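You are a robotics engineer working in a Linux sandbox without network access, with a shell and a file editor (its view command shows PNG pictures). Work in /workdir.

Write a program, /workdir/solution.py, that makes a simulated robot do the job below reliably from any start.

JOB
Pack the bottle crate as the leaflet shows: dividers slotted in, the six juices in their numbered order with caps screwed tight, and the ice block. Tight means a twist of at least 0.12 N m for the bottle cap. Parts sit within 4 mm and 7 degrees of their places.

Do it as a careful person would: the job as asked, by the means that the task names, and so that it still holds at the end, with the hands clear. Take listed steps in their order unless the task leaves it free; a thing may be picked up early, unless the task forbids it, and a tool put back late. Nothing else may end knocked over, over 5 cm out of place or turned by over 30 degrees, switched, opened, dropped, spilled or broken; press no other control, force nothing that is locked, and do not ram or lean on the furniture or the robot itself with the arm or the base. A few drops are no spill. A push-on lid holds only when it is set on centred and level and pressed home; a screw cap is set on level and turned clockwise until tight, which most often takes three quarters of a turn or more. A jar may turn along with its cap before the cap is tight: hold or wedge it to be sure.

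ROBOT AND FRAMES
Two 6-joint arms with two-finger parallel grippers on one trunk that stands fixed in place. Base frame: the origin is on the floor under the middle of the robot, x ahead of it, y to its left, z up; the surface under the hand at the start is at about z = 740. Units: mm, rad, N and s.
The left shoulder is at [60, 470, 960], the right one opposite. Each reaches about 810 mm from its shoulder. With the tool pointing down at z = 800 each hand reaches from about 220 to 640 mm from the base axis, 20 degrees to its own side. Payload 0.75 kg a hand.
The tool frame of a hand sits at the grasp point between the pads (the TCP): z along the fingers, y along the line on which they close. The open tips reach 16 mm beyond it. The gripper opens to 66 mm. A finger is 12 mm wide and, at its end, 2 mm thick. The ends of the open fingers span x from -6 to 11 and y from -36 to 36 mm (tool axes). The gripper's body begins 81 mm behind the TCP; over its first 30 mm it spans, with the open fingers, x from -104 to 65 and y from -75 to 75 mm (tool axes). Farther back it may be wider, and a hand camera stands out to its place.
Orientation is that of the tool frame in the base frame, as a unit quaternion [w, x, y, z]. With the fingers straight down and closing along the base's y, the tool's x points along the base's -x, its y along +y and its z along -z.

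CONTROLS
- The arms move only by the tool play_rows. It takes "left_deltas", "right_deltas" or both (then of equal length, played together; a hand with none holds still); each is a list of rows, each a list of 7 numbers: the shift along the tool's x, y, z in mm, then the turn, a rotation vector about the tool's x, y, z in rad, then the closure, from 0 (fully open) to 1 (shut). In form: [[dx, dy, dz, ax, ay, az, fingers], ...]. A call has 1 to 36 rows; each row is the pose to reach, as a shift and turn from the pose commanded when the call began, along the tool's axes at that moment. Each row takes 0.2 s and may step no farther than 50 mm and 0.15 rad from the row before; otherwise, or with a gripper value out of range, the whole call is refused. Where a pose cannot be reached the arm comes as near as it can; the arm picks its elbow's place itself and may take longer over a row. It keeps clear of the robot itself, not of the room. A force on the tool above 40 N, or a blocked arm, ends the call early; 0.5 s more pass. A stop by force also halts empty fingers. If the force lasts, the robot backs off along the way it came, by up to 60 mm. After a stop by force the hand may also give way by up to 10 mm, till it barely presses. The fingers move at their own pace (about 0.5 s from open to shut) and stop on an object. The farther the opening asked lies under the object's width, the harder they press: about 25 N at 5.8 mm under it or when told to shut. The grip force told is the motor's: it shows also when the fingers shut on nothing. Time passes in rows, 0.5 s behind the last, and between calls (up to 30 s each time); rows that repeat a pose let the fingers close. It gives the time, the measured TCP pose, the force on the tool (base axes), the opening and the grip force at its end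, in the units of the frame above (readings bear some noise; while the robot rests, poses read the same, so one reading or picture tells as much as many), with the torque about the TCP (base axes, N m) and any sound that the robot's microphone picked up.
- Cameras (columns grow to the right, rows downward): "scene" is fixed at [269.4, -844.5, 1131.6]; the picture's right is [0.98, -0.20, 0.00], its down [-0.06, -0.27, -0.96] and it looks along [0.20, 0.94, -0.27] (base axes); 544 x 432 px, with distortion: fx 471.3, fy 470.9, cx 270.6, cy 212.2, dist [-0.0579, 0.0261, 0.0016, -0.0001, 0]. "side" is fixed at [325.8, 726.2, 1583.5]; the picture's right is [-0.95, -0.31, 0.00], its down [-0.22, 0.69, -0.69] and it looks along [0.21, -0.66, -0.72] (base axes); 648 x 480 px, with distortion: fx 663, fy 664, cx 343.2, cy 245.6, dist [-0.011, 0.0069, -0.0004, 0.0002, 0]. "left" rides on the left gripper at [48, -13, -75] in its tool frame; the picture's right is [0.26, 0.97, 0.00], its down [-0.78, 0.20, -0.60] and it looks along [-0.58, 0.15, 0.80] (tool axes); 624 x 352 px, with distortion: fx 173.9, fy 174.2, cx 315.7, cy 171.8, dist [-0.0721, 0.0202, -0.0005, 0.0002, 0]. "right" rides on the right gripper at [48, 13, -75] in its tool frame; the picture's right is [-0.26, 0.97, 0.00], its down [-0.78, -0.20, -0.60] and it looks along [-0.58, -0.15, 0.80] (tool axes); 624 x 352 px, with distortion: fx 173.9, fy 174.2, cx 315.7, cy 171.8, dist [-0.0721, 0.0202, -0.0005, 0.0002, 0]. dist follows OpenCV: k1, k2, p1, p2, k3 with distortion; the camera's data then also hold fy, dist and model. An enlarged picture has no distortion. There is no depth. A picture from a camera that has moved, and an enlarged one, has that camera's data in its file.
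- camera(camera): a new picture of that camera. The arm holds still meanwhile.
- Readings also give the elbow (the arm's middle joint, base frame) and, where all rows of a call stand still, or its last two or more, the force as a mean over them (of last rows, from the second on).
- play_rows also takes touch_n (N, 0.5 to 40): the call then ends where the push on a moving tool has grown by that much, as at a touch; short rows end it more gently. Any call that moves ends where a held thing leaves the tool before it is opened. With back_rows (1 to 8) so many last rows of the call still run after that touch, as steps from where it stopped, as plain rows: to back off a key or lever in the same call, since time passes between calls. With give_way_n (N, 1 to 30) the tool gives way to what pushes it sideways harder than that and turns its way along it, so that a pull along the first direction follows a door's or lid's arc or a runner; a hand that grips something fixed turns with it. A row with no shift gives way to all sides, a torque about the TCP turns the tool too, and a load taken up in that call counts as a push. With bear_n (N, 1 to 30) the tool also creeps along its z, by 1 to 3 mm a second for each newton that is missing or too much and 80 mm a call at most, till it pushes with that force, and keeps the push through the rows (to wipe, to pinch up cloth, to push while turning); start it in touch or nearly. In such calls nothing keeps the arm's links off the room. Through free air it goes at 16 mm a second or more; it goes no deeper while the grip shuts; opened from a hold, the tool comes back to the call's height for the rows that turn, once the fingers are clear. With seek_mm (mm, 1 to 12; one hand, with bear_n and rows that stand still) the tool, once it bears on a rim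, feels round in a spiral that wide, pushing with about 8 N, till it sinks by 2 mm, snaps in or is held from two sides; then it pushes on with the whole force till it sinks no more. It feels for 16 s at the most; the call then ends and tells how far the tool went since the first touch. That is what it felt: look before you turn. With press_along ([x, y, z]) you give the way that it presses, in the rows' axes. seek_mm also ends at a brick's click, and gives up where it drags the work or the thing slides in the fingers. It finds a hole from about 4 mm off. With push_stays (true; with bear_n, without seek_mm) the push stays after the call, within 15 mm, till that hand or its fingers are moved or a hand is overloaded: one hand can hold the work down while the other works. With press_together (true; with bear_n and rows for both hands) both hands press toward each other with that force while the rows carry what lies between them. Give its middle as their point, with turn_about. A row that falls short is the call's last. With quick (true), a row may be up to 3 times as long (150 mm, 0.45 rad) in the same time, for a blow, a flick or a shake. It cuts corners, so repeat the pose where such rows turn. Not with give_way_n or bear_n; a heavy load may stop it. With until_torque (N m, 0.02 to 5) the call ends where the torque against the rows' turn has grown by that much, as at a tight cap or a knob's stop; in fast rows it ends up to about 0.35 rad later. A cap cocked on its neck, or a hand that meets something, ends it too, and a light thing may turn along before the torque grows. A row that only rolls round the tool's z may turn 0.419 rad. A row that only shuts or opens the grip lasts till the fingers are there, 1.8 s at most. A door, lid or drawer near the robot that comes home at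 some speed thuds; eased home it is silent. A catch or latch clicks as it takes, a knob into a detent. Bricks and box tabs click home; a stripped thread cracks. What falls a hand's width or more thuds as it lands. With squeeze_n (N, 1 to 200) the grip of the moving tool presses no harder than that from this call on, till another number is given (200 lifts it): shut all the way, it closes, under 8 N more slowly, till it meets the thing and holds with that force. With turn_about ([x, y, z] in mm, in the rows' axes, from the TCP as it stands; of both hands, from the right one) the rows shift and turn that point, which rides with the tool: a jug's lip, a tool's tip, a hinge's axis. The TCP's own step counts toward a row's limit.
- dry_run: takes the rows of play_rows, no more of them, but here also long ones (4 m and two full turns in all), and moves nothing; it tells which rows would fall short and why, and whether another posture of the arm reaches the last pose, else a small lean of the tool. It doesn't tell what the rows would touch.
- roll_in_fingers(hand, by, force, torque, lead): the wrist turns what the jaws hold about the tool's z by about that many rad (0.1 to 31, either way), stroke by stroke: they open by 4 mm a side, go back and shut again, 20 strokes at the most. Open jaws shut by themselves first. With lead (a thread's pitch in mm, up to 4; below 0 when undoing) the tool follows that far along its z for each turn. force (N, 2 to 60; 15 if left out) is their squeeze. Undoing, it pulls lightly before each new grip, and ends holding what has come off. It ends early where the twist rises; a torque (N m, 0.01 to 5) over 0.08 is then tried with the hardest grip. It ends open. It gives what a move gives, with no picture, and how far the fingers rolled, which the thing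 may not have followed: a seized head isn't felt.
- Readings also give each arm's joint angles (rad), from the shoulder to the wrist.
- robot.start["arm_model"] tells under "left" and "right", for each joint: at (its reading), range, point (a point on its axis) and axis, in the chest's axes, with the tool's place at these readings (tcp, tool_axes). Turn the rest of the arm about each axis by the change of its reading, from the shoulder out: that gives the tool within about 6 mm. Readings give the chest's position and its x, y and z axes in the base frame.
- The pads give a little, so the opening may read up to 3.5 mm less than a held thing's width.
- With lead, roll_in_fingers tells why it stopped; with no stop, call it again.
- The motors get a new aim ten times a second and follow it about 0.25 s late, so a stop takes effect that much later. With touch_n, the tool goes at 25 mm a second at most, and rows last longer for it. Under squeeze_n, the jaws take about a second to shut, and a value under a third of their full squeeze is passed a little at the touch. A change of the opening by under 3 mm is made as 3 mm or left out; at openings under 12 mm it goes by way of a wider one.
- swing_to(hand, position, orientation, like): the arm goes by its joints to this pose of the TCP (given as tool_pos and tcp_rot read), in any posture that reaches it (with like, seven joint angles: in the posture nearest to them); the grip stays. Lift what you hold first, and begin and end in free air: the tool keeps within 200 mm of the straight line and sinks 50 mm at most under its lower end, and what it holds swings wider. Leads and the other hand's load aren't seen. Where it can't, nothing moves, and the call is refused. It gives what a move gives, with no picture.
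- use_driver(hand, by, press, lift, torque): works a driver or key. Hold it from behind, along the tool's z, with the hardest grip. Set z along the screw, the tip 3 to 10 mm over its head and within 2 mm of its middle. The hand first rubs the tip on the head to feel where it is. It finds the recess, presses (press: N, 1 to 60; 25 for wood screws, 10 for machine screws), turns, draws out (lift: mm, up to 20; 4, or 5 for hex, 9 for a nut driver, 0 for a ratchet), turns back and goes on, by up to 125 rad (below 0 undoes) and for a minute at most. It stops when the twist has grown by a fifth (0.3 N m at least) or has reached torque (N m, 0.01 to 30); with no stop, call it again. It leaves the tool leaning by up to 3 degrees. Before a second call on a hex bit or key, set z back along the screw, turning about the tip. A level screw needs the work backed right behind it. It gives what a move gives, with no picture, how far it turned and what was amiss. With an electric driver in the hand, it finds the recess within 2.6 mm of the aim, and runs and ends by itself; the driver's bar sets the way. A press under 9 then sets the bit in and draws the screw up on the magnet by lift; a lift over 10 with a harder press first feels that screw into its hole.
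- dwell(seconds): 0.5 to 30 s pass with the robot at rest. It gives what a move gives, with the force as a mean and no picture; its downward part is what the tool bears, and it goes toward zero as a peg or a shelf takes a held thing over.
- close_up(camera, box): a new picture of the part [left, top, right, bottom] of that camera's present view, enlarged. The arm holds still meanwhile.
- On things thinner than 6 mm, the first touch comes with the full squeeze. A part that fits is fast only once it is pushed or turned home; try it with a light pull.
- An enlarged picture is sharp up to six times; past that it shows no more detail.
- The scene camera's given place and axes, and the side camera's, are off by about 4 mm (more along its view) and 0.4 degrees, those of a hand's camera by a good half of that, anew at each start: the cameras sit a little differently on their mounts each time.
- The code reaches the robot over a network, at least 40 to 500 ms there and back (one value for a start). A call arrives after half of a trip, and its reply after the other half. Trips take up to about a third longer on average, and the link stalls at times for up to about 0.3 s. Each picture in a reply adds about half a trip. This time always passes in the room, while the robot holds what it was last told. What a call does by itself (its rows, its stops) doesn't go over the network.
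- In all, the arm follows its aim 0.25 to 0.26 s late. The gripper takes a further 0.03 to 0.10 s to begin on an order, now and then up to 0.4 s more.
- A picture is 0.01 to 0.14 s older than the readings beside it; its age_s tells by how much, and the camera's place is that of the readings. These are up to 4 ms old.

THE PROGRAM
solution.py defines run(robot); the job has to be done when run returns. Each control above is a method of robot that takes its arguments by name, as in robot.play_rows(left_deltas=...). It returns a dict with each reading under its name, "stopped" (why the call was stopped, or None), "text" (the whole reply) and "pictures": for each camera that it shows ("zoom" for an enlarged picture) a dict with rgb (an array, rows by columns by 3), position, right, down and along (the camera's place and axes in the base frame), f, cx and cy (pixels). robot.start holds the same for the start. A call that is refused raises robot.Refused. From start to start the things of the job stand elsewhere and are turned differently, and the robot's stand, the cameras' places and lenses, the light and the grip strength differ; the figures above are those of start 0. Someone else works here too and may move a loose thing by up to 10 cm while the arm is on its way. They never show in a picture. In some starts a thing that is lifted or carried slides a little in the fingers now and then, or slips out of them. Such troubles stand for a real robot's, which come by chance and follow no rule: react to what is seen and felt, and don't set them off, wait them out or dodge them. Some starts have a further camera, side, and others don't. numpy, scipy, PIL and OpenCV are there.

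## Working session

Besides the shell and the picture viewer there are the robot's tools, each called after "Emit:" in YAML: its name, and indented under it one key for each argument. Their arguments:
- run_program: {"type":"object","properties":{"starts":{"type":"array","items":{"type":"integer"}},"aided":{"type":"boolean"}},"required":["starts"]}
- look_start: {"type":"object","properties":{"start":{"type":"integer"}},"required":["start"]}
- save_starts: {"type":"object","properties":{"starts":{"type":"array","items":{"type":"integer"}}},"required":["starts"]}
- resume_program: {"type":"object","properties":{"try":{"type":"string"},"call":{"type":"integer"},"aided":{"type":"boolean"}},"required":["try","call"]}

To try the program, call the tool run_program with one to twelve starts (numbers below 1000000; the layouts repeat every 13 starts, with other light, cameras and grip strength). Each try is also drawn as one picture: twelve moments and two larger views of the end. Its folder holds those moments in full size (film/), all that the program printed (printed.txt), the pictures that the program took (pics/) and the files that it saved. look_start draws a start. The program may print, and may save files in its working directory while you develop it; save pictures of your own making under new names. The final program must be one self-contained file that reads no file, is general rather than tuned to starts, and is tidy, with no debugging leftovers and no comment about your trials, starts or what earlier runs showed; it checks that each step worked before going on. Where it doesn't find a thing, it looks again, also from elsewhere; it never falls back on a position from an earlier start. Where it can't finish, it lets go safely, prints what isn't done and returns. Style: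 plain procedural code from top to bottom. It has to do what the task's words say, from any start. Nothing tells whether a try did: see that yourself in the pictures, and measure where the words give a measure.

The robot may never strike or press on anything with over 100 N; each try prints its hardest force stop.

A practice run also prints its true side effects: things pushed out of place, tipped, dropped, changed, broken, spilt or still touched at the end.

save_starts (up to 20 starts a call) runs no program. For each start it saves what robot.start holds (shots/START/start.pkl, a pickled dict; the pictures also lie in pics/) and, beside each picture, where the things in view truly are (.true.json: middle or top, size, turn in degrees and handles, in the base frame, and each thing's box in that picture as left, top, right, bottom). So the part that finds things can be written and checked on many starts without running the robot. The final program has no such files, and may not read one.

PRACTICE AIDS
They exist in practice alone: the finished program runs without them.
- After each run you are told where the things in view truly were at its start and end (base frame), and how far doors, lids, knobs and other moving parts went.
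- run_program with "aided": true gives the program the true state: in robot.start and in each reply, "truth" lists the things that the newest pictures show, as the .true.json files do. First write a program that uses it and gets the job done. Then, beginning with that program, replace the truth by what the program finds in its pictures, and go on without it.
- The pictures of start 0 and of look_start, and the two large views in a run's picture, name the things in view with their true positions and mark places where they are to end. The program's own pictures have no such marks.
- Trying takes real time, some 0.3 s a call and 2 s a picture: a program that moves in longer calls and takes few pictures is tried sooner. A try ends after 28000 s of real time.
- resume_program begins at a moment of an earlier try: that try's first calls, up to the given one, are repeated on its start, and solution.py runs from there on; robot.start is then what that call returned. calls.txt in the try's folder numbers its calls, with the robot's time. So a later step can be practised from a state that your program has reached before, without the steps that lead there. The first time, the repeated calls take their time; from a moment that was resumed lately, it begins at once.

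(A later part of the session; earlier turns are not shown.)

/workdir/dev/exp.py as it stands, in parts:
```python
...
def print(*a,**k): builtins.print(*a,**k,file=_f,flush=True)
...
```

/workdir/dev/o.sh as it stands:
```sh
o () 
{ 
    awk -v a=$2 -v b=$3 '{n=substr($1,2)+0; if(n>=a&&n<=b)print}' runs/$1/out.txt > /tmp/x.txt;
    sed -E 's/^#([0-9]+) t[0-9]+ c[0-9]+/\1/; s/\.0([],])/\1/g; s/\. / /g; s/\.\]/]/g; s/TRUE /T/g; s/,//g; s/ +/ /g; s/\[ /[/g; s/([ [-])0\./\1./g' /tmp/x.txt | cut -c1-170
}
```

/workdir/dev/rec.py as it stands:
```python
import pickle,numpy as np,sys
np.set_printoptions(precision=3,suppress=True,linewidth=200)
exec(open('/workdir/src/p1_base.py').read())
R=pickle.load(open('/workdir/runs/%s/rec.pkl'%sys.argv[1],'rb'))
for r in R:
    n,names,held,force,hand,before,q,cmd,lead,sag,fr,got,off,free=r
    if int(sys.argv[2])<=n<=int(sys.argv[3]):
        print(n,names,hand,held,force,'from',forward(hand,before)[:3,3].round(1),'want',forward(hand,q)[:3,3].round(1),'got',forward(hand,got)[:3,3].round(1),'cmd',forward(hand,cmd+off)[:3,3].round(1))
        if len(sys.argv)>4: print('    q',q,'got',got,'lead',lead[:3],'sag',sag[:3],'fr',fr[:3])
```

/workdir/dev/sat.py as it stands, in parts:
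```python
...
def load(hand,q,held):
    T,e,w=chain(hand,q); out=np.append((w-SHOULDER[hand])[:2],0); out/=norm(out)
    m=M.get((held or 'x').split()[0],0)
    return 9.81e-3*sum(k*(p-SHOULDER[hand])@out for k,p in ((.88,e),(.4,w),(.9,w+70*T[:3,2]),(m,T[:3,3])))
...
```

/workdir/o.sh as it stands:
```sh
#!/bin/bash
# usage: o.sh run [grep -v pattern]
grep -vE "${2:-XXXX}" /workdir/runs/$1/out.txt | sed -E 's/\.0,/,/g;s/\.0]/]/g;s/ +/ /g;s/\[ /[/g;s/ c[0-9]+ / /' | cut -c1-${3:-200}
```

```bash
cd /workdir; cat src/p4_arm.py | sed -n 1,181p; . dev/o.sh; o 050_start72 1440 1500 | cut -c1-220 | head -60
```

```text
# ---------------------------------------------------------------- moving the arms
# The motors' readings differ from the true joint angles by an "offset" per joint. The joints
# also sag and stick, so every command is set ahead of the wanted angles by that much.

MOUNT = {"left": pose(rot([-0.5436, -0.4197, 1.2653]), [47.46, -12.39, -74.52]),
         "right": pose(rot([-0.4477, -0.5841, 1.7595]), [47.29, 12.31, -75.47])}
MASS = {"bottle": 0.22, "ice": 0.17, "long": 0.02, "short": 0.02, "cap": 0.0}
STALL_LOAD = 12.0

link = {}
arms = {}
world = {}


def connect(robot):
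    link.update(robot=robot, now=robot.start, lenses=robot.start["pictures"], clutter=None)
    world.clear()
    for hand in SIDE:
        aim = pose(Rotation.from_quat(np.roll(robot.start[hand + "_tcp_rot"], -1)).as_matrix(), robot.start[hand + "_tool_pos"])
        arms[hand] = dict(offset=np.zeros(6), mount=MOUNT[hand], aim=aim, aim_known=False, closure=0.0, held=None, grip=None,
                          evidence=np.tile([[10.0, 0, 10], [0, 10, 10]], (6, 1, 1)))


def call(control, **arguments):
    try:
        link["now"] = getattr(link["robot"], control)(**arguments)
    except link["robot"].Refused as refusal:
        raise Trouble(f"{control} was refused: {refusal}") from None
    return link["now"]


def width(hand):
    return link["now"][hand + "_width"]


def joints(hand):
    """True joint angles: the readings, sharpened by the finer reading of the tool's place, and their offsets."""
    q = np.delete(np.array(link["now"][hand + "_joint angles"], float), 2)
    p = forward(hand, q)[:3, 3]
    J = np.array([(forward(hand, q + d)[:3, 3] - p) / 1e-4 for d in 1e-4 * np.eye(6)]).T
    return q + J.T @ np.linalg.solve(J @ J.T + 1e4 * np.eye(3), link["now"][hand + "_tool_pos"] - p) + arms[hand]["offset"]


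def tool(hand):
    return forward(hand, joints(hand))


def joint_loads(hand, q, name):
    """The torques (N m) of the weights about the shoulder and the elbow, with this thing or none in the hand."""
    T, elbow, wrist = chain(hand, q)
    out = np.append((wrist - SHOULDER[hand])[:2], 0)
    weights = ((0.88, elbow), (0.4, wrist), (0.9, wrist + 70 * T[:3, 2]), (MASS[world[name]["kind"]] if name else 0.0, T[:3, 3]))
    return [9.81e-3 * sum(m * (p - o) @ out / norm(out) for m, p in weights) for o in (SHOULDER[hand], elbow)]


def too_heavy(hand, T, name):
    return joint_loads(hand, inverse(hand, T, np.inf), name)[0] > STALL_LOAD - 0.9


def usual_sag_and_friction(hand, q):
    """By how much each joint hangs under its load, and by how much it trails either way."""
    shoulder_load, elbow_load = joint_loads(hand, q, arms[hand]["held"])
    return np.array([[0, 2.55 * shoulder_load, 2.1 * elbow_load, 0, 1.5, 0],
                     [1.5, 1.5 * shoulder_load, 1.6 * max(elbow_load, 1.0), 3, 3, 2.5]]) / 1000


def sag_and_friction(hand, q):
    evidence = arms[hand]["evidence"]
    return usual_sag_and_friction(hand, q) * np.linalg.solve(evidence[..., :2], evidence[..., 2:])[..., 0].T


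def learn(hand, command, way):
    """Note where the joints came to rest after going that way, to scale their sag and friction by it."""
    q = joints(hand)
    sag, friction = usual_sag_and_friction(hand, q)
    row = np.c_[sag, -way * friction, q - arms[hand]["offset"] - command] * np.abs(way)[:, None] / 0.003
    arms[hand]["evidence"] += row[:, :2, None] * row[:, None]


def play(hand, aims, **options):
    """Send commanded poses as rows; tells why the arm was stopped, or None."""
    arm, poses = arms[hand], []
    for aim in aims:
        last = poses[-1] if poses else arm["aim"]
        only_rolls = np.allclose(aim[:3, 2:], last[:3, 2:], 0, 1e-7)
        n = int(max(norm(aim[:3, 3] - last[:3, 3]) / 48, angle_between(aim, last) / (0.4 if only_rolls else 0.122))) + 1
        poses += [between(last, aim, (i + 1) / n) for i in range(n)]
    while poses:
        first = arm["aim"]
        count = next((i for i, T in enumerate(poses) if i == 36 or angle_between(first, T) > 2.7), len(poses))
        part, poses = poses[:count], poses[count:]
        steps = [inv(first) @ T for T in part]
        rows = [[*map(float, D[:3, 3]), *map(float, rotvec(D)), arm["closure"]] for D in steps]
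        reply = call("play_rows", **{hand + "_deltas": rows}, **options)
        short = next((key for key in reply if "out of reach" in key), None)
        arm["aim"] = part[-1]
        if reply["stopped"] or short:
            trace("SHORT" if short else "STOP", short and reply[short])  #DBG
            for side in SIDE:
                arms[side].update(aim=forward(side, joints(side) - arms[side]["offset"]), aim_known=False)
                if short or side != hand:
                    fix_aim(side)
            return reply["stopped"] or short
    return None


def in_short_steps(hand, q, path):
    """The same path with steps that the elbow and the shoulder, which rises slowly under load, keep up with."""
    for goal in path:
        spare = np.clip((STALL_LOAD - joint_loads(hand, q, arms[hand]["held"])[0]) / 2.2, 0.3, 1) if goal[1] < q[1] else 1
        yield from np.linspace(q, goal, int(np.abs((goal - q)[1:3] / (0.075 * spare, 0.14)).max()) + 2)[1:]
        q = goal


def follow(hand, path, free=True):
    """Lead the arm through these true joint angles, through free air or against something."""
    arm, q, aims = arms[hand], joints(hand), []
    sag, friction = sag_and_friction(hand, q)
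    aimed = inverse(hand, arm["aim"], np.inf)
    pull = np.zeros(6) if aimed is None else aimed + arm["offset"] - q + sag
    lead = np.clip(pull / friction, -1, 1)
    unexplained = (pull - lead * friction) * ((path[-1] - q) * lead > 0) * (free and len(path) == 1)
    way = np.zeros(6)
    for goal in in_short_steps(hand, q, path):
        lead, way, q = np.clip(lead + (goal - q) / 0.0015, -1, 1), np.clip(way + (goal - q) / 0.008, -1, 1), goal
        sag, friction = sag_and_friction(hand, q)
        command = q - arm["offset"] - sag + lead * friction + unexplained
        command[2] = max(command[2], BEND + 0.1)
        aims.append(forward(hand, command))
    before = joints(hand)  #DBG
    stopped = play(hand, aims)
    record(hand, before, q, command, lead, sag, friction, joints(hand), arm["offset"], free)  #DBG
    if free and not stopped and np.abs(joints(hand) - q).max() < 0.025:
        learn(hand, command, np.trunc(way))
    return stopped


def fix_aim(hand):
    """After a stop the commanded poses are only guessed; a swing on the spot makes one known again."""
    arm, q = arms[hand], joints(hand)
    if not arm["aim_known"]:
        q = q - arm["offset"] - sag_and_friction(hand, q)[0]
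        aim = forward(hand, q)
        call("swing_to", hand=hand, position=aim[:3, 3].tolist(), like=np.insert(q, 2, 0).tolist(),
             orientation=np.roll(Rotation.from_matrix(aim[:3, :3]).as_quat(), 1).tolist())
        arm.update(aim=aim, aim_known=True)


def slide(hand, goal, step=25.0, free=True):
    """Move the tool on a straight line."""
    start = tool(hand)
    n = int(max(norm(goal[:3, 3] - start[:3, 3]) / step, angle_between(start, goal) / 0.09)) + 1
    path = [inverse(hand, between(start, goal, (i + 1) / n), REACH + 5) for i in range(n)]
    if any(q is None for q in path):
        raise Trouble(f"the {hand} arm does not reach")
    return follow(hand, path, free)


def settle(hand, goal, within=0.8, tries=3):
    """Nudge the tool to the goal; a joint that stuck and then jumped earns two more tries."""
    for allowed in [within] * tries + [3.0] * 2:
        if norm(tool(hand)[:3, 3] - goal[:3, 3]) > allowed or angle_between(tool(hand), goal) > (0.008 if allowed == within else 0.03):
            slide(hand, goal)


def set_fingers(hand, opening, **options):
    arms[hand]["closure"] = float(np.clip(1 - opening / OPENING, 0, 1))
    play(hand, [arms[hand]["aim"]], **options)
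    return width(hand)


# ---------------------------------------------------------------- taking pictures

def camera_pose(hand, q):
    return forward(hand, q) @ arms[hand]["mount"]


def hand_blocks(hand, eye_pose):
    return inv(eye_pose) @ tool(hand), np.vstack([finger_blocks(width(hand)), HAND_BODY])


1440 own (0.91 192 array([.4 -.3 0 ]))
1441 held cap 4 [.82 .74] 2 in hand [-0 -0 0] [0 -0 0] T[273 10 869] y176.0 t0 err [49.3 2.5 18.7] -12.7 T[326 11 810] y0.0 t0 err [-5.3 1.7 -2.7] 2.1
1441 line up [-2.1 -1.5 -4.6] [1.3 -.4 -0 ]
1444 watch .91 60.68 .91
1445 own (0.88 198 array([-.2 .2 .5]))
1446 held cap 4 [.8 .72] 2 in hand [.2 0 -.1] [0 -0 -0] T[273 10 869] y176.0 t0 err [48 1.3 25.8] -12.8 T[326 11 810] y0.0 t0 err [-5.6 1.8 -2.5] 5.9
1446 line up [-.9 .8 1.1] [-.1 -.1 -0 ]
1450 stage [1.1 -.5 -3.4] low [.5 -.8 0 ]
1451 stage [3.6 -2.2 -1.7] low [.5 -.8 0 ]
1452 stage [3.6 -2.6 1.1] low [.5 -.8 0 ]
1453 stage [3.3 -1.7 4.8] low [.5 -.8 0 ]
1454 stage [2.4 1.3 11.2] low [.5 -.8 0 ]
1454 hooked [2.4 1.3 11.2] [-4.2 -7.8 12.6]
1454 watch .21 53.67 .32
1455 own (0.89 177 array([.1 .1 .4]))
1456 held cap 4 [.84 .51] 2 in hand [-.1 0 -0 ] [0 -0 0] T[273 10 869] y176.0 t0 err [49.5 3.8 9.7] -13.2 T[327 12 810] y0.0 t1 err [-4.6 .1 -2.6] 7.0
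1456 sits [-1.1 -2.4 8.3] 1.19
1456 REHOOK
1457 SETBACK Trouble('the cap did not go on the bottle 5') ['cap_next_bottle2434' 'set_cap_on2328']
1457 CHECKPOINT setback
1461 STOPPED play_rows stopped in row 8 (right hand): the force on the tool passed its limit at 41 N (the readings are from after the stop); the commanded pose is now the
1461 STOP None
1462 SETBACK Trouble('the right arm was held up on its way: stopped in row 8 (right hand): the force on the tool passed its limit at 41 N (the readings are from after the
1462 CHECKPOINT setback
1465 STOPPED play_rows stopped in row 5 (right hand): the force on the tool passed its limit at 45 N (the readings are from after the stop); the commanded pose is now the
1465 STOP None
1466 SETBACK Trouble('the right arm was held up on its way: stopped in row 5 (right hand): the force on the tool passed its limit at 45 N (the readings are from after the
1466 CHECKPOINT setback
1469 STOPPED play_rows stopped in row 5 (right hand): the force on the tool passed its limit at 53 N (the readings are from after the stop); the commanded pose is now the
1469 STOP None
1470 SETBACK Trouble('the right arm was held up on its way: stopped in row 5 (right hand): the force on the tool passed its limit at 53 N (the readings are from after the
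1470 CHECKPOINT setback
1473 STOPPED play_rows stopped in row 5 (right hand): the force on the tool passed its limit at 43 N (the readings are from after the stop); the commanded pose is now the
1473 STOP None
1474 SETBACK Trouble('the right arm was held up on its way: stopped in row 5 (right hand): the force on the tool passed its limit at 43 N (the readings are from after the
1474 CHECKPOINT setback
1477 STOPPED play_rows stopped in row 5 (right hand): the force on the tool passed its limit at 42 N (the readings are from after the stop); the commanded pose is now the
1477 STOP None
1478 SETBACK Trouble('the right arm was held up on its way: stopped in row 5 (right hand): the force on the tool passed its limit at 42 N (the readings are from after the
1478 CHECKPOINT setback
1481 STOPPED play_rows stopped in row 5 (right hand): the force on the tool passed its limit at 46 N (the readings are from after the stop); the commanded pose is now the
1481 STOP None
1482 SETBACK Trouble('the right arm was held up on its way: stopped in row 5 (right hand): the force on the tool passed its limit at 46 N (the readings are from after the
1482 CHECKPOINT setback
1485 STOPPED play_rows stopped in row 5 (right hand): the force on the tool passed its limit at 42 N (the readings are from after the stop); the commanded pose is now the
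1485 STOP None
1486 SETBACK Trouble('the right arm was held up on its way: stopped in row 5 (right hand): the force on the tool passed its limit at 42 N (the readings are from after the
1486 CHECKPOINT setback
1489 STOPPED play_rows stopped in row 5 (right hand): the force on the tool passed its limit at 42 N (the readings are from after the stop); the commanded pose is now the
1489 STOP None
1490 SETBACK Trouble('the right arm was held up on its way: stopped in row 5 (right hand): the force on the tool passed its limit at 42 N (the readings are from after the
1490 CHECKPOINT setback
1494 STOPPED play_rows stopped in row 5 (right hand): the force on the tool passed its limit at 44 N (the readings are from after the stop); the commanded pose is now the
1494 STOP None
1495 END
```

```bash
cd /workdir; cat src/pc_hands.py
```

```text
# ---------------------------------------------------------------- picking up and setting down

def approach(hand, name, grip):
    """Bring the open fingers round a thing, by a last look at it."""
    before = world[name]["T"]
    if width(hand) < OPENING - 3:
        set_fingers(hand, OPENING)
    travel(hand, backed(before @ grip["approach"]))
    if not look_at(hand, name):
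        raise gone(name)
    T = world[name]["T"]
    turn = yaw_of(before) if world[name]["kind"] in ("bottle", "cap") else yaw_of(T)
    anchor = apply(grip["approach"], (0, 0, PAD))
    goal = pose(rot_z(turn), apply(T, anchor) - rot_z(turn) @ anchor) @ grip["approach"]
    arms[hand]["closure"] = 1 - grip["opening"] / OPENING
    slide(hand, backed(goal, 0.6 * BACK_OFF), 12)
    free = not slide(hand, goal, 12) and (inv(goal) @ tool(hand))[2, 3] > -6
    if free:
        settle(hand, goal, 1.0, 2)
    if not free or norm(tool(hand)[:3, 3] - goal[:3, 3]) > 6:
        raise Trouble(f"the fingers met something at the {name}")
    trace("at grip", name, (inv(goal) @ tool(hand))[:3, 3], rotvec(inv(goal) @ tool(hand)) / DEG)  #DBG


def take_hold(hand, name, thickness):
    if name in BOTTLES:
        for spare in (10, 6, 2):
            set_fingers(hand, thickness + spare)
    opening = set_fingers(hand, 0)
    trace("shut", name, opening, link["now"][hand + "_grip_force"])  #DBG
    if not max(thickness - 5, 0.4) < opening < thickness + 6:
        raise gone(name)


def pick(plan):
    hand, name, grip = plan["hand"], plan["name"], plan["grip"]
    approach(hand, name, grip)
    thing = world[name]
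    held = inv(thing["T"]) @ tool(hand) @ inv(grip["approach"]) @ grip["T"]
    take_hold(hand, name, THICKNESS[thing["kind"]])
    thing.pop("base", None)
    held = held @ shift(0, -(held[:3, 3] @ held[:3, 1]), 0)
    origin = level(shift(*plan["draw"]) @ tool(hand) @ inv(held), thing["T"][2, 3])
    arms[hand].update(held=name, grip=held, plan=dict(plan, origin=origin))
    if plan["draw"].any():
        carry(hand, raised(shift(*plan["draw"]) @ tool(hand), 14), 6, False)
        trace("drawn", tool(hand)[:3, 3] - (origin @ held)[:3, 3], link["now"][hand + "_contact_force"])  #DBG
    carry(hand, within_reach(hand, raised(tool(hand), LIFT)), 10)


def carry(hand, goal, step, free=True):
    stopped = slide(hand, goal, step, free)
    if stopped:
        raise Trouble(f"the {arms[hand]['held']} was held up: {stopped}")


def tool_for(hand, T):
    return T @ arms[hand]["grip"]


def let_go(hand, spare):
    """Open the fingers and draw the hand back."""
    name = arms[hand]["held"]
    held_things()
    arms[hand].update(held=None, grip=None)
    set_fingers(hand, width(hand) + spare)
    slide(hand, within_reach(hand, backed(tool(hand), 45)), 15)
    return name


def set_down(hand, goal):
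    """Stand what the hand holds on the table."""
    travel(hand, tool_for(hand, raised(goal, 25)))
    if arms[hand]["held"] not in CAPS:
        measure_held(hand)
    carry(hand, tool_for(hand, raised(goal, 8)), 12)
    for depth in (3, 8, 13):
        carry(hand, tool_for(hand, raised(goal, -depth)), 4, False)
        trace("set down", arms[hand]["held"], held_things()[0]["T"], link["now"][hand + "_contact_force"])  #DBG
        if held_things()[0]["T"][2, 3] > goal[2, 3] - depth + 1.5:
            break
    if held_things()[0]["T"][2, 3] > goal[2, 3] + 16:
        raise Trouble(f"the {arms[hand]['held']} did not come down on the table")
    carry(hand, tool(hand), 4, False)
    name = let_go(hand, 16)
    put_down(name, level(world[name]["T"]))


UPRIGHT_REACH = 568.0


def reach_to(hand, point):
    return norm((np.asarray(point) - SHOULDER[hand])[:2])


def nearest_hand(point):
    return min(SIDE, key=lambda hand: reach_to(hand, point))


def seat_places(crate, kind):
    if kind in SEATS:
        return [apply(crate, seat[:3, 3]) for seat in SEATS[kind]]
    return [apply(crate, (x, y, 0)) for x, y in CELLS.values()]


def users_of(name, crate):
    """The hands that can put this thing into a crate in that pose."""
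    places = seat_places(crate, world[name]["kind"])
    if name in BOTTLES:
        place = places[BOTTLES.index(name)]
        return [hand for hand in SIDE if reach_to(hand, place) < 640 or hand == nearest_hand(place)]
    if name in CAPS:
        return [hand for hand in SIDE if sum(reach_to(hand, p) < UPRIGHT_REACH for p in places) > 2] or list(SIDE)
    return [min(SIDE, key=lambda hand: sum(reach_to(hand, p) for p in places))]


def with_room(name, planner, crate):
    """The planner's plan for a thing, once all that is in its way has been set aside."""
    world[name]["waiting"] = True
    try:
        for _ in range(8):
            plan = planner()
            if plan is None or not plan["obstacles"]:
                return plan
            first = plan["obstacles"][0]
            set_aside(first, users_of(first, crate), crate, plan["balls"])
        return None
    finally:
        world[name]["waiting"] = False


def room_to_take(thing, hands, crate, max_lean=1.0):
    """Whether one of the hands gets at the thing with the crate in this pose and full."""
    full = [dict(kind="crate", T=crate)] + [dict(kind="bottle", T=crate @ shift(x, y, FLOOR + 4)) for x, y in CELLS.values()]
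    for hand, grip in itertools.product(hands, GRIPS[thing["kind"]]):
        T = thing["T"] @ grip["approach"]
        if lean_of(T) <= max_lean and strain(hand, (T, backed(T))) is not None:
            balls = coming_to(hand, T, grip["opening"])
            if min(gap_to_things(balls, full + [world["rack"]]), gap_to_room(balls)) > 7:
                return True
    return False


def set_aside(name, users, crate, keep_clear=np.zeros((0, 4))):
    """Move a thing to a free spot, away from the crate's place, where one of these hands can take it from straight above, or else nearer to them."""
    thing, others = world[name], others_than(name) + [dict(name="place", kind="crate", T=crate)]
    radius = {"cap": 48, "bottle": 52, "ice": 74}[thing["kind"]]
    here, near_spots, half_way = thing["T"][:3, 3], [], []
    for spot in table_grid((450, 0), (200, 460), 20):
        reach = min(reach_to(hand, spot) for hand in users)
        stretch = min(max(reach_to(hand, spot), reach_to(hand, here) - 30) for hand in SIDE)
        option = dict(spot=spot, reach=reach, cost=norm(spot - here) / 400 + max(reach - 510, 0) / 100 + max(stretch - 590, 0) / 80)
        if reach > 270 and stretch < 760 and spot[0] > PLATFORM[0] + radius + 15 and norm(spot - here) > 40:
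            if reach < 565:
                near_spots.append(option)
            elif reach < min(690, min(reach_to(hand, here) for hand in users) - 50):
                half_way.append(option)

    def examine(option):
        column = np.array([(*option["spot"][:2], TABLE + z, 0) for z in (8, 60, HEIGHT[thing["kind"]]) if z <= HEIGHT[thing["kind"]]])
        gap = min(gap_to_things(column, others, 200), gap_to_clutter(column), gap_between_arms(column, keep_clear) if len(keep_clear) else 200)
        max_lean = 0.01 if name in CAPS and option["reach"] < 565 else 1.0
        if gap > radius and room_to_take(dict(thing, T=upright(*option["spot"], yaw_of(thing["T"]))), users, crate, max_lean):
            return max(radius + 25 - gap, 0) / 100
        return None

    def planner(spots):
        best = None
        for tried, option in enumerate(itertools.islice(best_first(spots, examine), 40)):
            plan = plan_move(name, [upright(*option["spot"], yaw_of(thing["T"]) + turn) for turn in np.radians(np.arange(0, 360, 45))], 25)
            best = plan if plan and (best is None or len(plan["obstacles"]) < len(best["obstacles"])) else best
            if best and (not best["obstacles"] or tried > 3):
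                break
        return best

    plan = with_room(name, lambda: planner(near_spots) or planner(half_way), crate)
    if plan is None:
        raise NoRoom(f"there is no spot for the {name}")
    pick(plan)
    set_down(plan["hand"], plan["goal"])


def free_the_shut_in(crate):
    """Set aside what no hand would get at once the crate is in this pose and full."""
    for thing in others_than():
        if is_loose(thing) and not room_to_take(thing, SIDE, crate):
            with contextlib.suppress(NoRoom):
                set_aside(thing["name"], users_of(thing["name"], crate), crate)


# ---------------------------------------------------------------- sliding the crate and the rack

def swept(name, goal):
    """Balls that cover a thing, and what it holds, on its way to the goal."""
    start = world[name]["T"]
    balls = np.vstack([moved_balls(inv(start) @ thing["T"], THING_BALLS[thing["kind"]][::2])
                       for thing in world.values() if name in (thing["name"], thing.get("base"))])
    n = int(max(norm(goal[:3, 3] - start[:3, 3]) / 25, angle_between(start, goal) / 0.2)) + 1
    return np.vstack([moved_balls(between(start, goal, (i + 1) / n), balls) for i in range(n)])


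def around(name):
    return [thing for thing in others_than(name) if thing.get("base") != name]


def tilted(grip, angle):
    """A grip tipped over the edge that it pinches."""
    along = cross(grip[:3, 1], np.array([0, 0, 1.0]))
    return nudge(grip, np.r_[0, 0, 0, angle * along], apply(grip, (0, 0, PAD)))


def plan_slide(name, handle, goal):
    """How to slide a thing to the goal by a grip on the handle, which is the thing itself or stands in it."""
    start, options, body = world[name]["T"], [], swept(name, goal)
    kind, offset = world[handle]["kind"], inv(start) @ world[handle]["T"]
    tilts = np.radians([0, -6, 6] + ([-12, 12, -18, 18, -24, 24] if name == "rack" else []))
    for hand in empty_hands():
        for grip in GRIPS[kind]:
            ends = [next((a for a in tilts if strain(hand, (T @ tilted(grip["T"], a), backed(T @ tilted(grip["T"], a)))) is not None), None)
                    for T in (start @ offset, goal @ offset)]
            if None not in ends:
                poses = [between(start, goal, f) @ offset @ tilted(grip["T"], ends[0] + f * (ends[1] - ends[0])) for f in np.linspace(0, 1, 9)]
                effort = strain(hand, poses)
                if effort is not None and np.abs(np.diff([inverse(hand, T) for T in poses], axis=0)).max() < 1:
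                    lever = norm(apply(offset @ grip["T"], (0, 0, PAD))[:2])
                    options.append(dict(hand=hand, name=name, handle=handle, goal=goal, poses=poses, cost=grip["cost"] + effort + lever / 200 + 5 * np.abs(ends).sum(),
                                        grip=dict(grip, approach=tilted(grip["T"], ends[0]), opening=grip["opening"] + 20 * abs(ends[0]))))

    def examine(option):
        hand, fingers = option["hand"], finger_balls(option["grip"]["opening"])
        own = [thing for thing in world.values() if name in (thing["name"], thing.get("base"))]
        room = crowding(coming_to(hand, option["poses"][0], option["grip"]["opening"]), own)
        balls = np.vstack([arm_balls(hand, inverse(hand, T), fingers) for T in option["poses"] + [backed(option["poses"][i], 50) for i in (0, -1)]])
        near = obstacles(np.vstack([balls, body]), around(name), 9)
        option.update(obstacles=near, balls=np.vstack([balls, body]))
        return None if room is None or near is None or gap_to_room(balls) < 8 else room[0] + 1.5 * len(near)

    return next(best_first(options, examine), None)


def slide_thing(plan):
    hand, name, handle = plan["hand"], plan["name"], plan["handle"]
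    trace("slide", name, handle, hand, plan["goal"], "lean", lean_of(plan["poses"][0]) / DEG, lean_of(plan["poses"][-1]) / DEG)  #DBG
    make_room(hand, [inverse(hand, T) for T in plan["poses"]])
    approach(hand, handle, plan["grip"])
    take_hold(hand, handle, THICKNESS[world[handle]["kind"]])
    error = shift(*(tool(hand)[:3, 3] - plan["poses"][0][:3, 3]))
    poses = [tool(hand)] + [within_reach(hand, error @ T) for T in plan["poses"][1:]]
    stopped = follow(hand, [inverse(hand, between(A, B, share), np.inf) for A, B in zip(poses, poses[1:])
                            for share in np.linspace(0, 1, int(norm(B[:3, 3] - A[:3, 3]) / 12) + 2)[1:]], False)
    trace("slid", stopped, (inv(poses[-1]) @ tool(hand))[:3, 3], width(hand))  #DBG
    done = np.argmin([norm(T[:3, 3] - tool(hand)[:3, 3]) + 100 * angle_between(T, tool(hand)) for T in poses]) / (len(poses) - 1)
    put_down(name, between(world[name]["T"], plan["goal"], done if stopped else 1.0))
    set_fingers(hand, plan["grip"]["opening"])
    slide(hand, within_reach(hand, backed(tool(hand))), 15)
    set_fingers(hand, OPENING)
    if not look_at(hand, name):
        raise gone(name)
```

```bash
cd /workdir; ls runs/050_start72 | head -30; ls runs/050_start72/film; grep -n "SETBACK" runs/050_start72/out.txt | cut -c1-600 | sed -n 1,8p; sed -n 1455,1470p runs/050_start72/calls.txt | cut -c1-300; python3 dev/rec.py 050_start72 1455 1470 v | cut -c1-250
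```

```text
calls.txt
film
film.png
k_1077_survey.pkl
k_1109_survey.pkl
k_1387_survey.pkl
k_140_survey.pkl
k_43_survey.pkl
k_721_survey.pkl
k_753_survey.pkl
k_915_survey.pkl
o001_45_refindbottle3.jpg
o002_63_refindcap2.jpg
o003_83_refindcap3.jpg
o004_98_refindcap5.jpg
o005_116_refindcap6.jpg
o006_142_refindbottle6.jpg
o007_161_refindcap2.jpg
o008_192_refindshorta.jpg
o009_201_refindrack.jpg
o010_203_refindlong.jpg
o011_214_fitlong.jpg
o012_219_fitlong.jpg
o013_222_fitlong.jpg
o014_225_fitlong.jpg
o015_230_fitlong.jpg
o016_235_fitlong.jpg
o017_240_fitlong.jpg
o018_246_fitlong.jpg
o019_249_fitlong.jpg
00_0s.png
01_62s.png
02_147s.png
03_204s.png
04_325s.png
05_499s.png
06_771s.png
07_1005s.png
08_1242s.png
09_1451s.png
10_1789s.png
11_2128s.png
31:#118 t230 c55 SETBACK Trouble('the fingers met something at the cap 6') ['bring_crate_near2003', 'clear_and_slide1986', 'with_room1820', 'set_aside1873', 'pick1731', 'approach1715']
521:#700 t1008 c243 SETBACK Trouble('the cap 2 is not where it was last seen') ['cap_next_bottle2434', 'set_cap_on2319', 'pick1734', 'take_hold1726']
536:#732 t1059 c257 SETBACK Trouble('the cap 6 is not where it was last seen') ['cap_next_bottle2434', 'set_cap_on2319', 'pick1734', 'take_hold1726']
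661:#891 t1286 c305 SETBACK Trouble('the cap did not go on the bottle 1') ['cap_next_bottle2434', 'set_cap_on2328']
779:#1051 t1513 c349 SETBACK Trouble('the cap did not go on the bottle 2') ['cap_next_bottle2434', 'set_cap_on2328']
795:#1088 t1577 c362 SETBACK Trouble('the cap 5 is not where it was last seen') ['cap_next_bottle2434', 'set_cap_on2319', 'pick1734', 'take_hold1726']
989:#1362 t1932 c431 SETBACK Trouble('the cap did not go on the bottle 5') ['cap_next_bottle2434', 'set_cap_on2328']
1061:#1457 t2077 c467 SETBACK Trouble('the cap did not go on the bottle 5') ['cap_next_bottle2434', 'set_cap_on2328']
1455 2074.0 s close_up
1456 2074.4 s close_up
1457 2077.2 s play_rows
1458 2078.1 s play_rows
1459 2078.9 s play_rows
1460 2085.9 s play_rows
1461 2088.0 s play_rows
1462 2088.8 s swing_to
1463 2089.7 s play_rows
1464 2090.6 s swing_to
1465 2092.1 s play_rows
1466 2092.9 s swing_to
1467 2093.8 s play_rows
1468 2094.7 s swing_to
1469 2096.2 s play_rows
1470 2097.1 s swing_to
1457 ['slide', 'carry', 'set_cap_on'] right cap 4 [1.3, 1.7, -5.1] from [324.5  12.2 893.5] want [322.3  10.6 907.2] got [322.5  10.4 903. ] cmd [324.3  14.4 934.2]
    q [ 1.081  0.737  0.952 -0.027  1.433 -2.61 ] got [ 1.082  0.745  0.951 -0.031  1.433 -2.608] lead [ 1. -1. -1.] sag [0.    0.02  0.007] fr [0.002 0.021 0.008]
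1459 ['slide', 'back_off', 'recover'] right cap 4 [1.2, 1.9, -5.4] from [322.4  10.5 903.5] want [322.4  10.5 911.3] got [322.5  11.  910.9] cmd [324.2  14.3 943. ]
    q [ 1.082  0.741  0.93  -0.031  1.458 -2.609] got [ 1.082  0.744  0.927 -0.031  1.458 -2.608] lead [ 0.311 -1.    -1.   ] sag [0.    0.02  0.007] fr [0.002 0.021 0.008]
1462 ['travel', 'set_down', 'put_back'] right cap 4 [2.5, 2.4, 0.2] from [322.5  11.  910.9] want [ 461.  -141.4  780.8] got [440.6 -93.6 874.6] cmd [ 462.2 -141.3  779.7]
    q [ 0.687  0.799  1.281  0.     1.062 -0.035] got [ 0.766  0.65   1.224  0.041  1.167 -0.036] lead [-1.  1.  1.] sag [0.    0.019 0.006] fr [0.002 0.02  0.007]
1466 ['travel', 'set_down', 'put_back'] right cap 4 [0.8, 2.0, 2.5] from [440.5 -93.8 874.6] want [ 461.  -141.4  780.8] got [443.5 -88.5 873.6] cmd [ 462.9 -142.1  779.7]
    q [ 0.687  0.799  1.281  0.     1.062 -0.035] got [ 0.769  0.652  1.226  0.041  1.136 -0.036] lead [-1.  1.  1.] sag [0.    0.019 0.006] fr [0.002 0.02  0.007]
1470 ['travel', 'set_down', 'put_back'] right cap 4 [1.1, 1.2, 2.3] from [443.4 -88.6 873.7] want [ 461.  -141.4  780.8] got [443.6 -87.3 873.5] cmd [ 462.9 -142.1  779.7]
    q [ 0.687  0.799  1.281  0.     1.062 -0.035] got [ 0.772  0.65   1.231  0.037  1.124 -0.037] lead [-1.  1.  1.] sag [0.    0.019 0.006] fr [0.002 0.02  0.007]
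```

```bash
cd /workdir; cat src/p5_plan.py
```

```text
# ---------------------------------------------------------------- keeping clear
# Hands and carried things are sets of balls (x, y, z, radius); what they must not touch
# is a set of blocks whose upright edges are rounded.

CARRY = 55.0
LEAFLET_FOOT, LEAFLET_SLOPE = 700.0, 0.7
ROUNDED = {kind: (blocks, np.zeros(len(blocks))) for kind, blocks in SOLIDS.items()}
ROUNDED["bottle"] = np.array([centred(14, 14, 0, 94), centred(5, 5, 94, 103), centred(0, 0, 103, 128)]), np.array([10, 15, 14])
ROUNDED["cap"] = np.array([centred(0, 0, 0, 16)]), np.array([CAP_RADIUS])
ROUNDED["ice"] = np.array([centred(46, 7, 0, 88)]), np.array([4])
BODY_BALLS = np.array([(x, y, -88, 17) for x in (-10, 10) for y in range(-60, 61, 20)]
                      + [(x, y, -116, 25) for x in (-40, -65, -90) for y in (-4, 4)]
                      + [(x, y, -83, 17) for x in (30, 52) for y in (-13, 13)]
                      + [(0, 0, z, 36) for z in (-120, -150, -175, -200)], float)


def finger_balls(opening):
    balls = []
    for h in (0, 4, 8, 13, 18, 24, 31, 38, 46, 55, 65, 78):
        inner, outer, n = 0.08 * h, min(2 + 0.467 * h, 28), 3 + int(h > 12) * 2
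        for y, half in ((inner, min(5.4 + 0.32 * h, 28)), (outer, min(5.4 + 0.19 * h, 20))):
            balls += [(FINGER_X + x, s * (opening / 2 + y), TIP - h, 0) for x in np.linspace(-half, half, n) for s in (-1, 1)]
    return np.array(balls)


def thing_balls(kind):
    if kind in ("bottle", "cap"):
        half, radius, levels = (24, BODY_CORNER, (0, 23, 46, 69, 92)) if kind == "bottle" else (CAP_RADIUS, CAP_RADIUS, (0, 16))
        points = np.vstack([outline(half, radius, z, 7.0) for z in levels])
    else:
        points = np.vstack(box_edges(SOLIDS[kind][:, 0].min(0), SOLIDS[kind][:, 1].max(0), 8.0, -4.0 * (kind == "crate")))
    return np.c_[points[:, :3], np.zeros(len(points))]


THING_BALLS = {kind: thing_balls(kind) for kind in SOLIDS}


def moved_balls(T, balls):
    return np.c_[apply(T, balls[:, :3]), balls[:, 3]]


def arm_balls(hand, q, fingers=None):
    """Balls for the forearm and the hand's body, followed by those given in the tool's frame."""
    T, elbow, wrist = chain(hand, q)
    forearm = np.c_[wrist + np.linspace(0.12, 1, 8)[:, None] * (elbow - wrist), np.full(8, 38)]
    return np.vstack([forearm, moved_balls(T, BODY_BALLS if fingers is None else np.vstack([BODY_BALLS, fingers]))])


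def gap_to_things(balls, things, far=40.0):
    """The least distance between the balls and the things, at most far."""
    for thing in things:
        blocks, radius = ROUNDED[thing["kind"]]
        P = apply(inv(thing["T"]), balls[:, :3])
        outside = np.maximum(blocks[:, 0].min(0) - P, P - blocks[:, 1].max(0)).max(1)
        near = outside - balls[:, 3] - radius.max() < far
        if near.any():
            d = np.maximum(np.maximum(blocks[:, 0] - P[near, None], P[near, None] - blocks[:, 1]), 0)
            d = np.hypot(np.maximum(np.hypot(d[..., 0], d[..., 1]) - radius, 0), d[..., 2])
            far = min(far, float((d.min(1) - balls[near, 3]).min()))
    return far


def gap_to_room(balls):
    """The least distance to the robot's platform and, for all but the fingers, to the table and the leaflet."""
    x, _, z, r = balls.T
    platform = np.hypot(np.maximum(x - PLATFORM[0], 0), np.maximum(z - PLATFORM[1], 0))
    leaflet = (LEAFLET_FOOT + LEAFLET_SLOPE * (z - TABLE) - x) / math.hypot(1, LEAFLET_SLOPE)
    return float((np.where(r > 0, np.minimum(platform, np.minimum(z - TABLE, leaflet)), platform) - r).min())


def gap_to_clutter(balls):
    """The least level distance between low balls and what stands on the table without being part of the job."""
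    low = balls[balls[:, 2] - balls[:, 3] < TABLE + 75]
    if not len(low) or not link["clutter"]:
        return 120.0
    return min(120.0, float((link["clutter"].query(low[:, :2], distance_upper_bound=160)[0] - low[:, 3]).min()))


def gap_between_arms(balls, other_balls):
    return float((cdist(balls[:, :3], other_balls[:, :3]) - balls[:, 3:] - other_balls[:, 3]).min())


def coarse_arm(hand, q):
    fingers = np.array([(FINGER_X, y, z, r) for z, r in ((0, 18), (-28, 24), (-55, 30)) for y in (-36, 0, 36)], float)
    return arm_balls(hand, q, fingers)


def others_than(*names):
    return [thing for name, thing in world.items() if name not in names and all(arm["held"] != name for arm in arms.values())]


def clearance(hand, q, fingers, things):
    balls = arm_balls(hand, q, fingers)
    return min(gap_to_things(balls, things), gap_to_room(balls))


# ---------------------------------------------------------------- finding a way

def wrist_of(T):
    return T[:3, 3] - WRIST * T[:3, 2]


def swung(A, B, f, turn):
    """A pose between A and B: the wrist goes straight while the tool turns by so much about the vertical."""
    R = rot_z(f * turn) @ A[:3, :3] @ rot(f * rotvec(A[:3, :3].T @ rot_z(-turn) @ B[:3, :3]))
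    return pose(R, (1 - f) * wrist_of(A) + f * wrist_of(B) + WRIST * R[:, 2])


def within_reach(hand, T):
    """T drawn level toward the shoulder as far as the arm needs."""
    d = wrist_of(T) - SHOULDER[hand]
    out = math.sqrt(max((REACH - 3) ** 2 - d[2] ** 2, 0))
    return shift(*d[:2] * min(0.0, out / math.hypot(d[0], d[1]) - 1), 0) @ T


def joint_path(hand, q, legs, step=30.0):
    """Joint angles along legs (from, to, turn), close enough for rows; None if the arm can't follow them."""
    path = []
    for A, B, turn in legs:
        size = max(norm(B[:3, 3] - A[:3, 3]) / step, (abs(turn) + angle_between(pose(rot_z(turn)) @ A, B)) / 0.1)
        n = int(size + 0.95)
        for i in range(n):
            q, last = inverse(hand, within_reach(hand, swung(A, B, (i + 1) / n, turn))), q
            if q is None or np.abs(q - last).max() > 0.5:
                return None
            path.append(q)
    return path


def ways(hand, start, goal, lowest):
    """Ways from start to goal that cross the table at this height or above, the short and low ones first."""
    turn = yaw_of(goal @ inv(start))
    inward = np.array([300.0, 230.0 * SIDE[hand], 0])
    for detour in (None, 0.5, 1.0):
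        for level in [lowest] + [z for z in (870, 910, 950, 990, 1030, 1080) if z > lowest + 10]:
            A, B = (shift(0, 0, max(level - T[2, 3], 0)) @ T for T in (start, goal))
            for way_round in (turn, turn - math.copysign(2 * PI, turn)):
                middle = [(A, B, way_round)]
                if detour:
                    M = swung(A, B, 0.5, way_round)
                    M = shift(*detour * (inward - M[:3, 3] * (1, 1, 0))) @ M
                    middle = [(A, M, way_round / 2), (M, B, way_round / 2)]
                yield [(start, A, 0.0)] + middle + [(B, goal, 0.0)]


def find_way(hand, q, goal, fingers, things):
    """Joint angles of a way on which the hand keeps its distance from the things, or None."""
    q_goal = inverse(hand, goal)
    if q_goal is None:
        return None
    ends = [(forward(hand, end)[:3, 3], min(0.6 * clearance(hand, end, fingers, things), 12.0)) for end in (q, q_goal)]
    start = forward(hand, q)
    hanging = max(-(fingers[:, :3] @ T[2, :3]).min() for T in (start, goal))
    for legs in ways(hand, start, goal, TABLE + CARRY + hanging if norm(goal[:3, 3] - start[:3, 3]) > 50 else 0.0):
        path = joint_path(hand, q, legs)
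        if path is None:
            continue
        for step in [f * a + (1 - f) * b for a, b in zip([q] + path, path) for f in (0.5, 0)]:
            balls, place = arm_balls(hand, step, fingers), forward(hand, step)[:3, 3]
            needed = min(20.0, *(gap + 0.1 * max(norm(place - end) - 80, 0) for end, gap in ends))
            if min(gap_to_things(balls, things), gap_to_room(balls), gap_to_clutter(balls) + 60 * (needed < 20)) < needed:
                break
        else:
            return path
    return None


def loaded_fingers(opening, kind=None, grip=None):
    fingers = finger_balls(opening)
    return fingers if kind is None else np.vstack([fingers, moved_balls(inv(grip), THING_BALLS[kind])])


def resting_pose(hand):
    return tool_at((290, 400 * SIDE[hand], 1040), -0.25 * SIDE[hand])


def send_to_rest(hand):
    if norm(tool(hand)[:3, 3] - resting_pose(hand)[:3, 3]) > 30:
        travel(hand, resting_pose(hand), polite=False)


def make_room(hand, path):
    """Send the other arm to rest if it is near these joint angles."""
    other = coarse_arm(OTHER[hand], joints(OTHER[hand]))
    if any(gap_between_arms(coarse_arm(hand, q), other) < 35 for q in path):
        send_to_rest(OTHER[hand])


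def travel(hand, goal, polite=True):
    """Go to the goal through free air."""
    arm = arms[hand]
    fingers = loaded_fingers(width(hand), world[arm["held"]]["kind"], arm["grip"]) if arm["held"] else finger_balls(width(hand))
    for _ in range(2):
        fix_aim(hand)
        path = find_way(hand, joints(hand), goal, fingers, others_than())
        if path is None:
            raise Trouble(f"the {hand} arm finds no free way")
        if polite:
            make_room(hand, path)
        stopped = follow(hand, path) if path else None
        if stopped and "out of reach" not in stopped:
            break
        if norm(tool(hand)[:3, 3] - goal[:3, 3]) < 20 and angle_between(tool(hand), goal) < 0.1:
            return
        trace("OFF GOAL", tool(hand)[:3, 3] - goal[:3, 3], angle_between(tool(hand), goal))  #DBG
        arm["aim_known"] = False
    raise Trouble(f"the {hand} arm was held up on its way: {stopped}")
```

View /workdir/runs/050_start72/film.png

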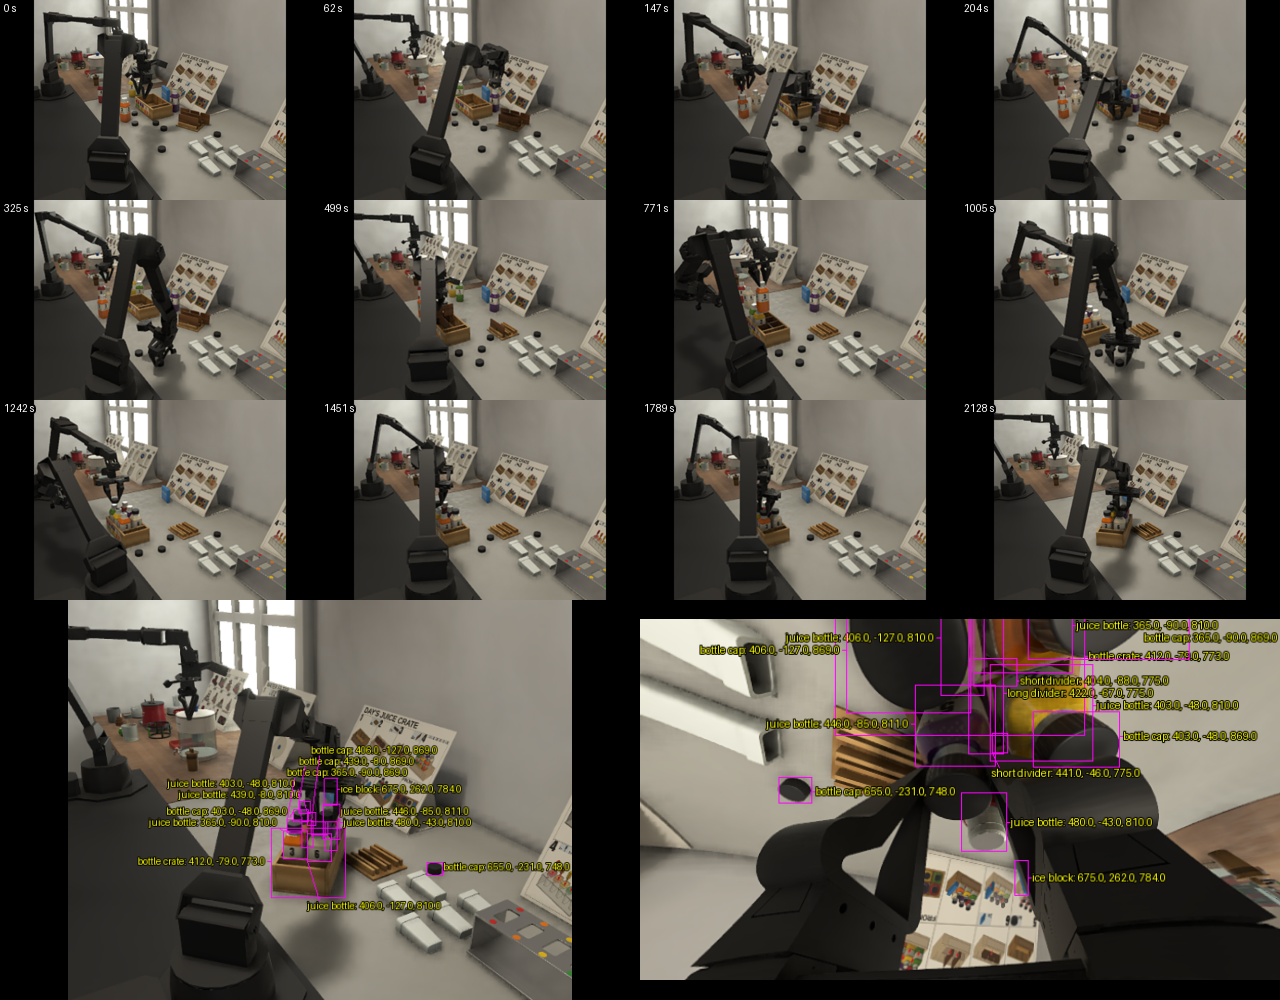

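```bash
cd /workdir; python3 - <<'EOF'
import pickle,numpy as np
np.set_printoptions(precision=1,suppress=True)
d=pickle.load(open('runs/050_start72/state_1457.pkl','rb'))
for n,t in d['world'].items(): print(n,t['T'][:3,3],t.get('base'))
print(d['arms']['right']['plan']['origin'][:3,3])
EOF
cat runs/050_start72/printed.txt | cut -c1-200 | tail -8
```

```text
crate [295.2  -4.6 736.4] None
rack [ 544.6 -117.9  740. ] None
short a [295.4 -16.6 742.4] crate
short b [294.4  39.4 742.3] crate
long [294.9  11.4 742.4] crate
bottle 1 [267.8  64.8 743.4] crate
bottle 2 [265.5  11.4 742.7] crate
bottle 3 [269.5 -42.6 742.3] crate
bottle 4 [321.9  67.9 742.7] crate
bottle 5 [324.   12.2 743.4] crate
bottle 6 [325.4 -44.7 743.5] crate
cap 6 [322.9 -43.4 858.9] bottle 6
cap 3 [267.4  64.9 858.9] bottle 1
cap 1 [265.8 -42.9 857.7] bottle 3
cap 5 [263.2  10.7 858.2] bottle 2
ice [676.8 269.2 739.7] None
cap 2 [ 652.6 -228.   739.8] None
cap 4 [322.5  14.1 870.7] None
[ 460.1 -142.1  736.8]
Setback: the right arm was held up on its way: stopped in row 5 (right hand): the force on the tool passed its limit at 53 N (the readings are from after the stop); the commanded pose is now the measu
Setback: the right arm was held up on its way: stopped in row 5 (right hand): the force on the tool passed its limit at 43 N (the readings are from after the stop); the commanded pose is now the measu
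Setback: the right arm was held up on its way: stopped in row 5 (right hand): the force on the tool passed its limit at 42 N (the readings are from after the stop); the commanded pose is now the measu
Setback: the right arm was held up on its way: stopped in row 5 (right hand): the force on the tool passed its limit at 46 N (the readings are from after the stop); the commanded pose is now the measu
Setback: the right arm was held up on its way: stopped in row 5 (right hand): the force on the tool passed its limit at 42 N (the readings are from after the stop); the commanded pose is now the measu
Setback: the right arm was held up on its way: stopped in row 5 (right hand): the force on the tool passed its limit at 42 N (the readings are from after the stop); the commanded pose is now the measu
The right hand stays where it is: the right arm was held up on its way: stopped in row 5 (right hand): the force on the tool passed its limit at 44 N (the readings are from after the stop); the comman
Not done: the ice is not in the crate; the bottle 4 has no tight cap; the bottle 5 has no tight cap; the rack is not back in its place.
```

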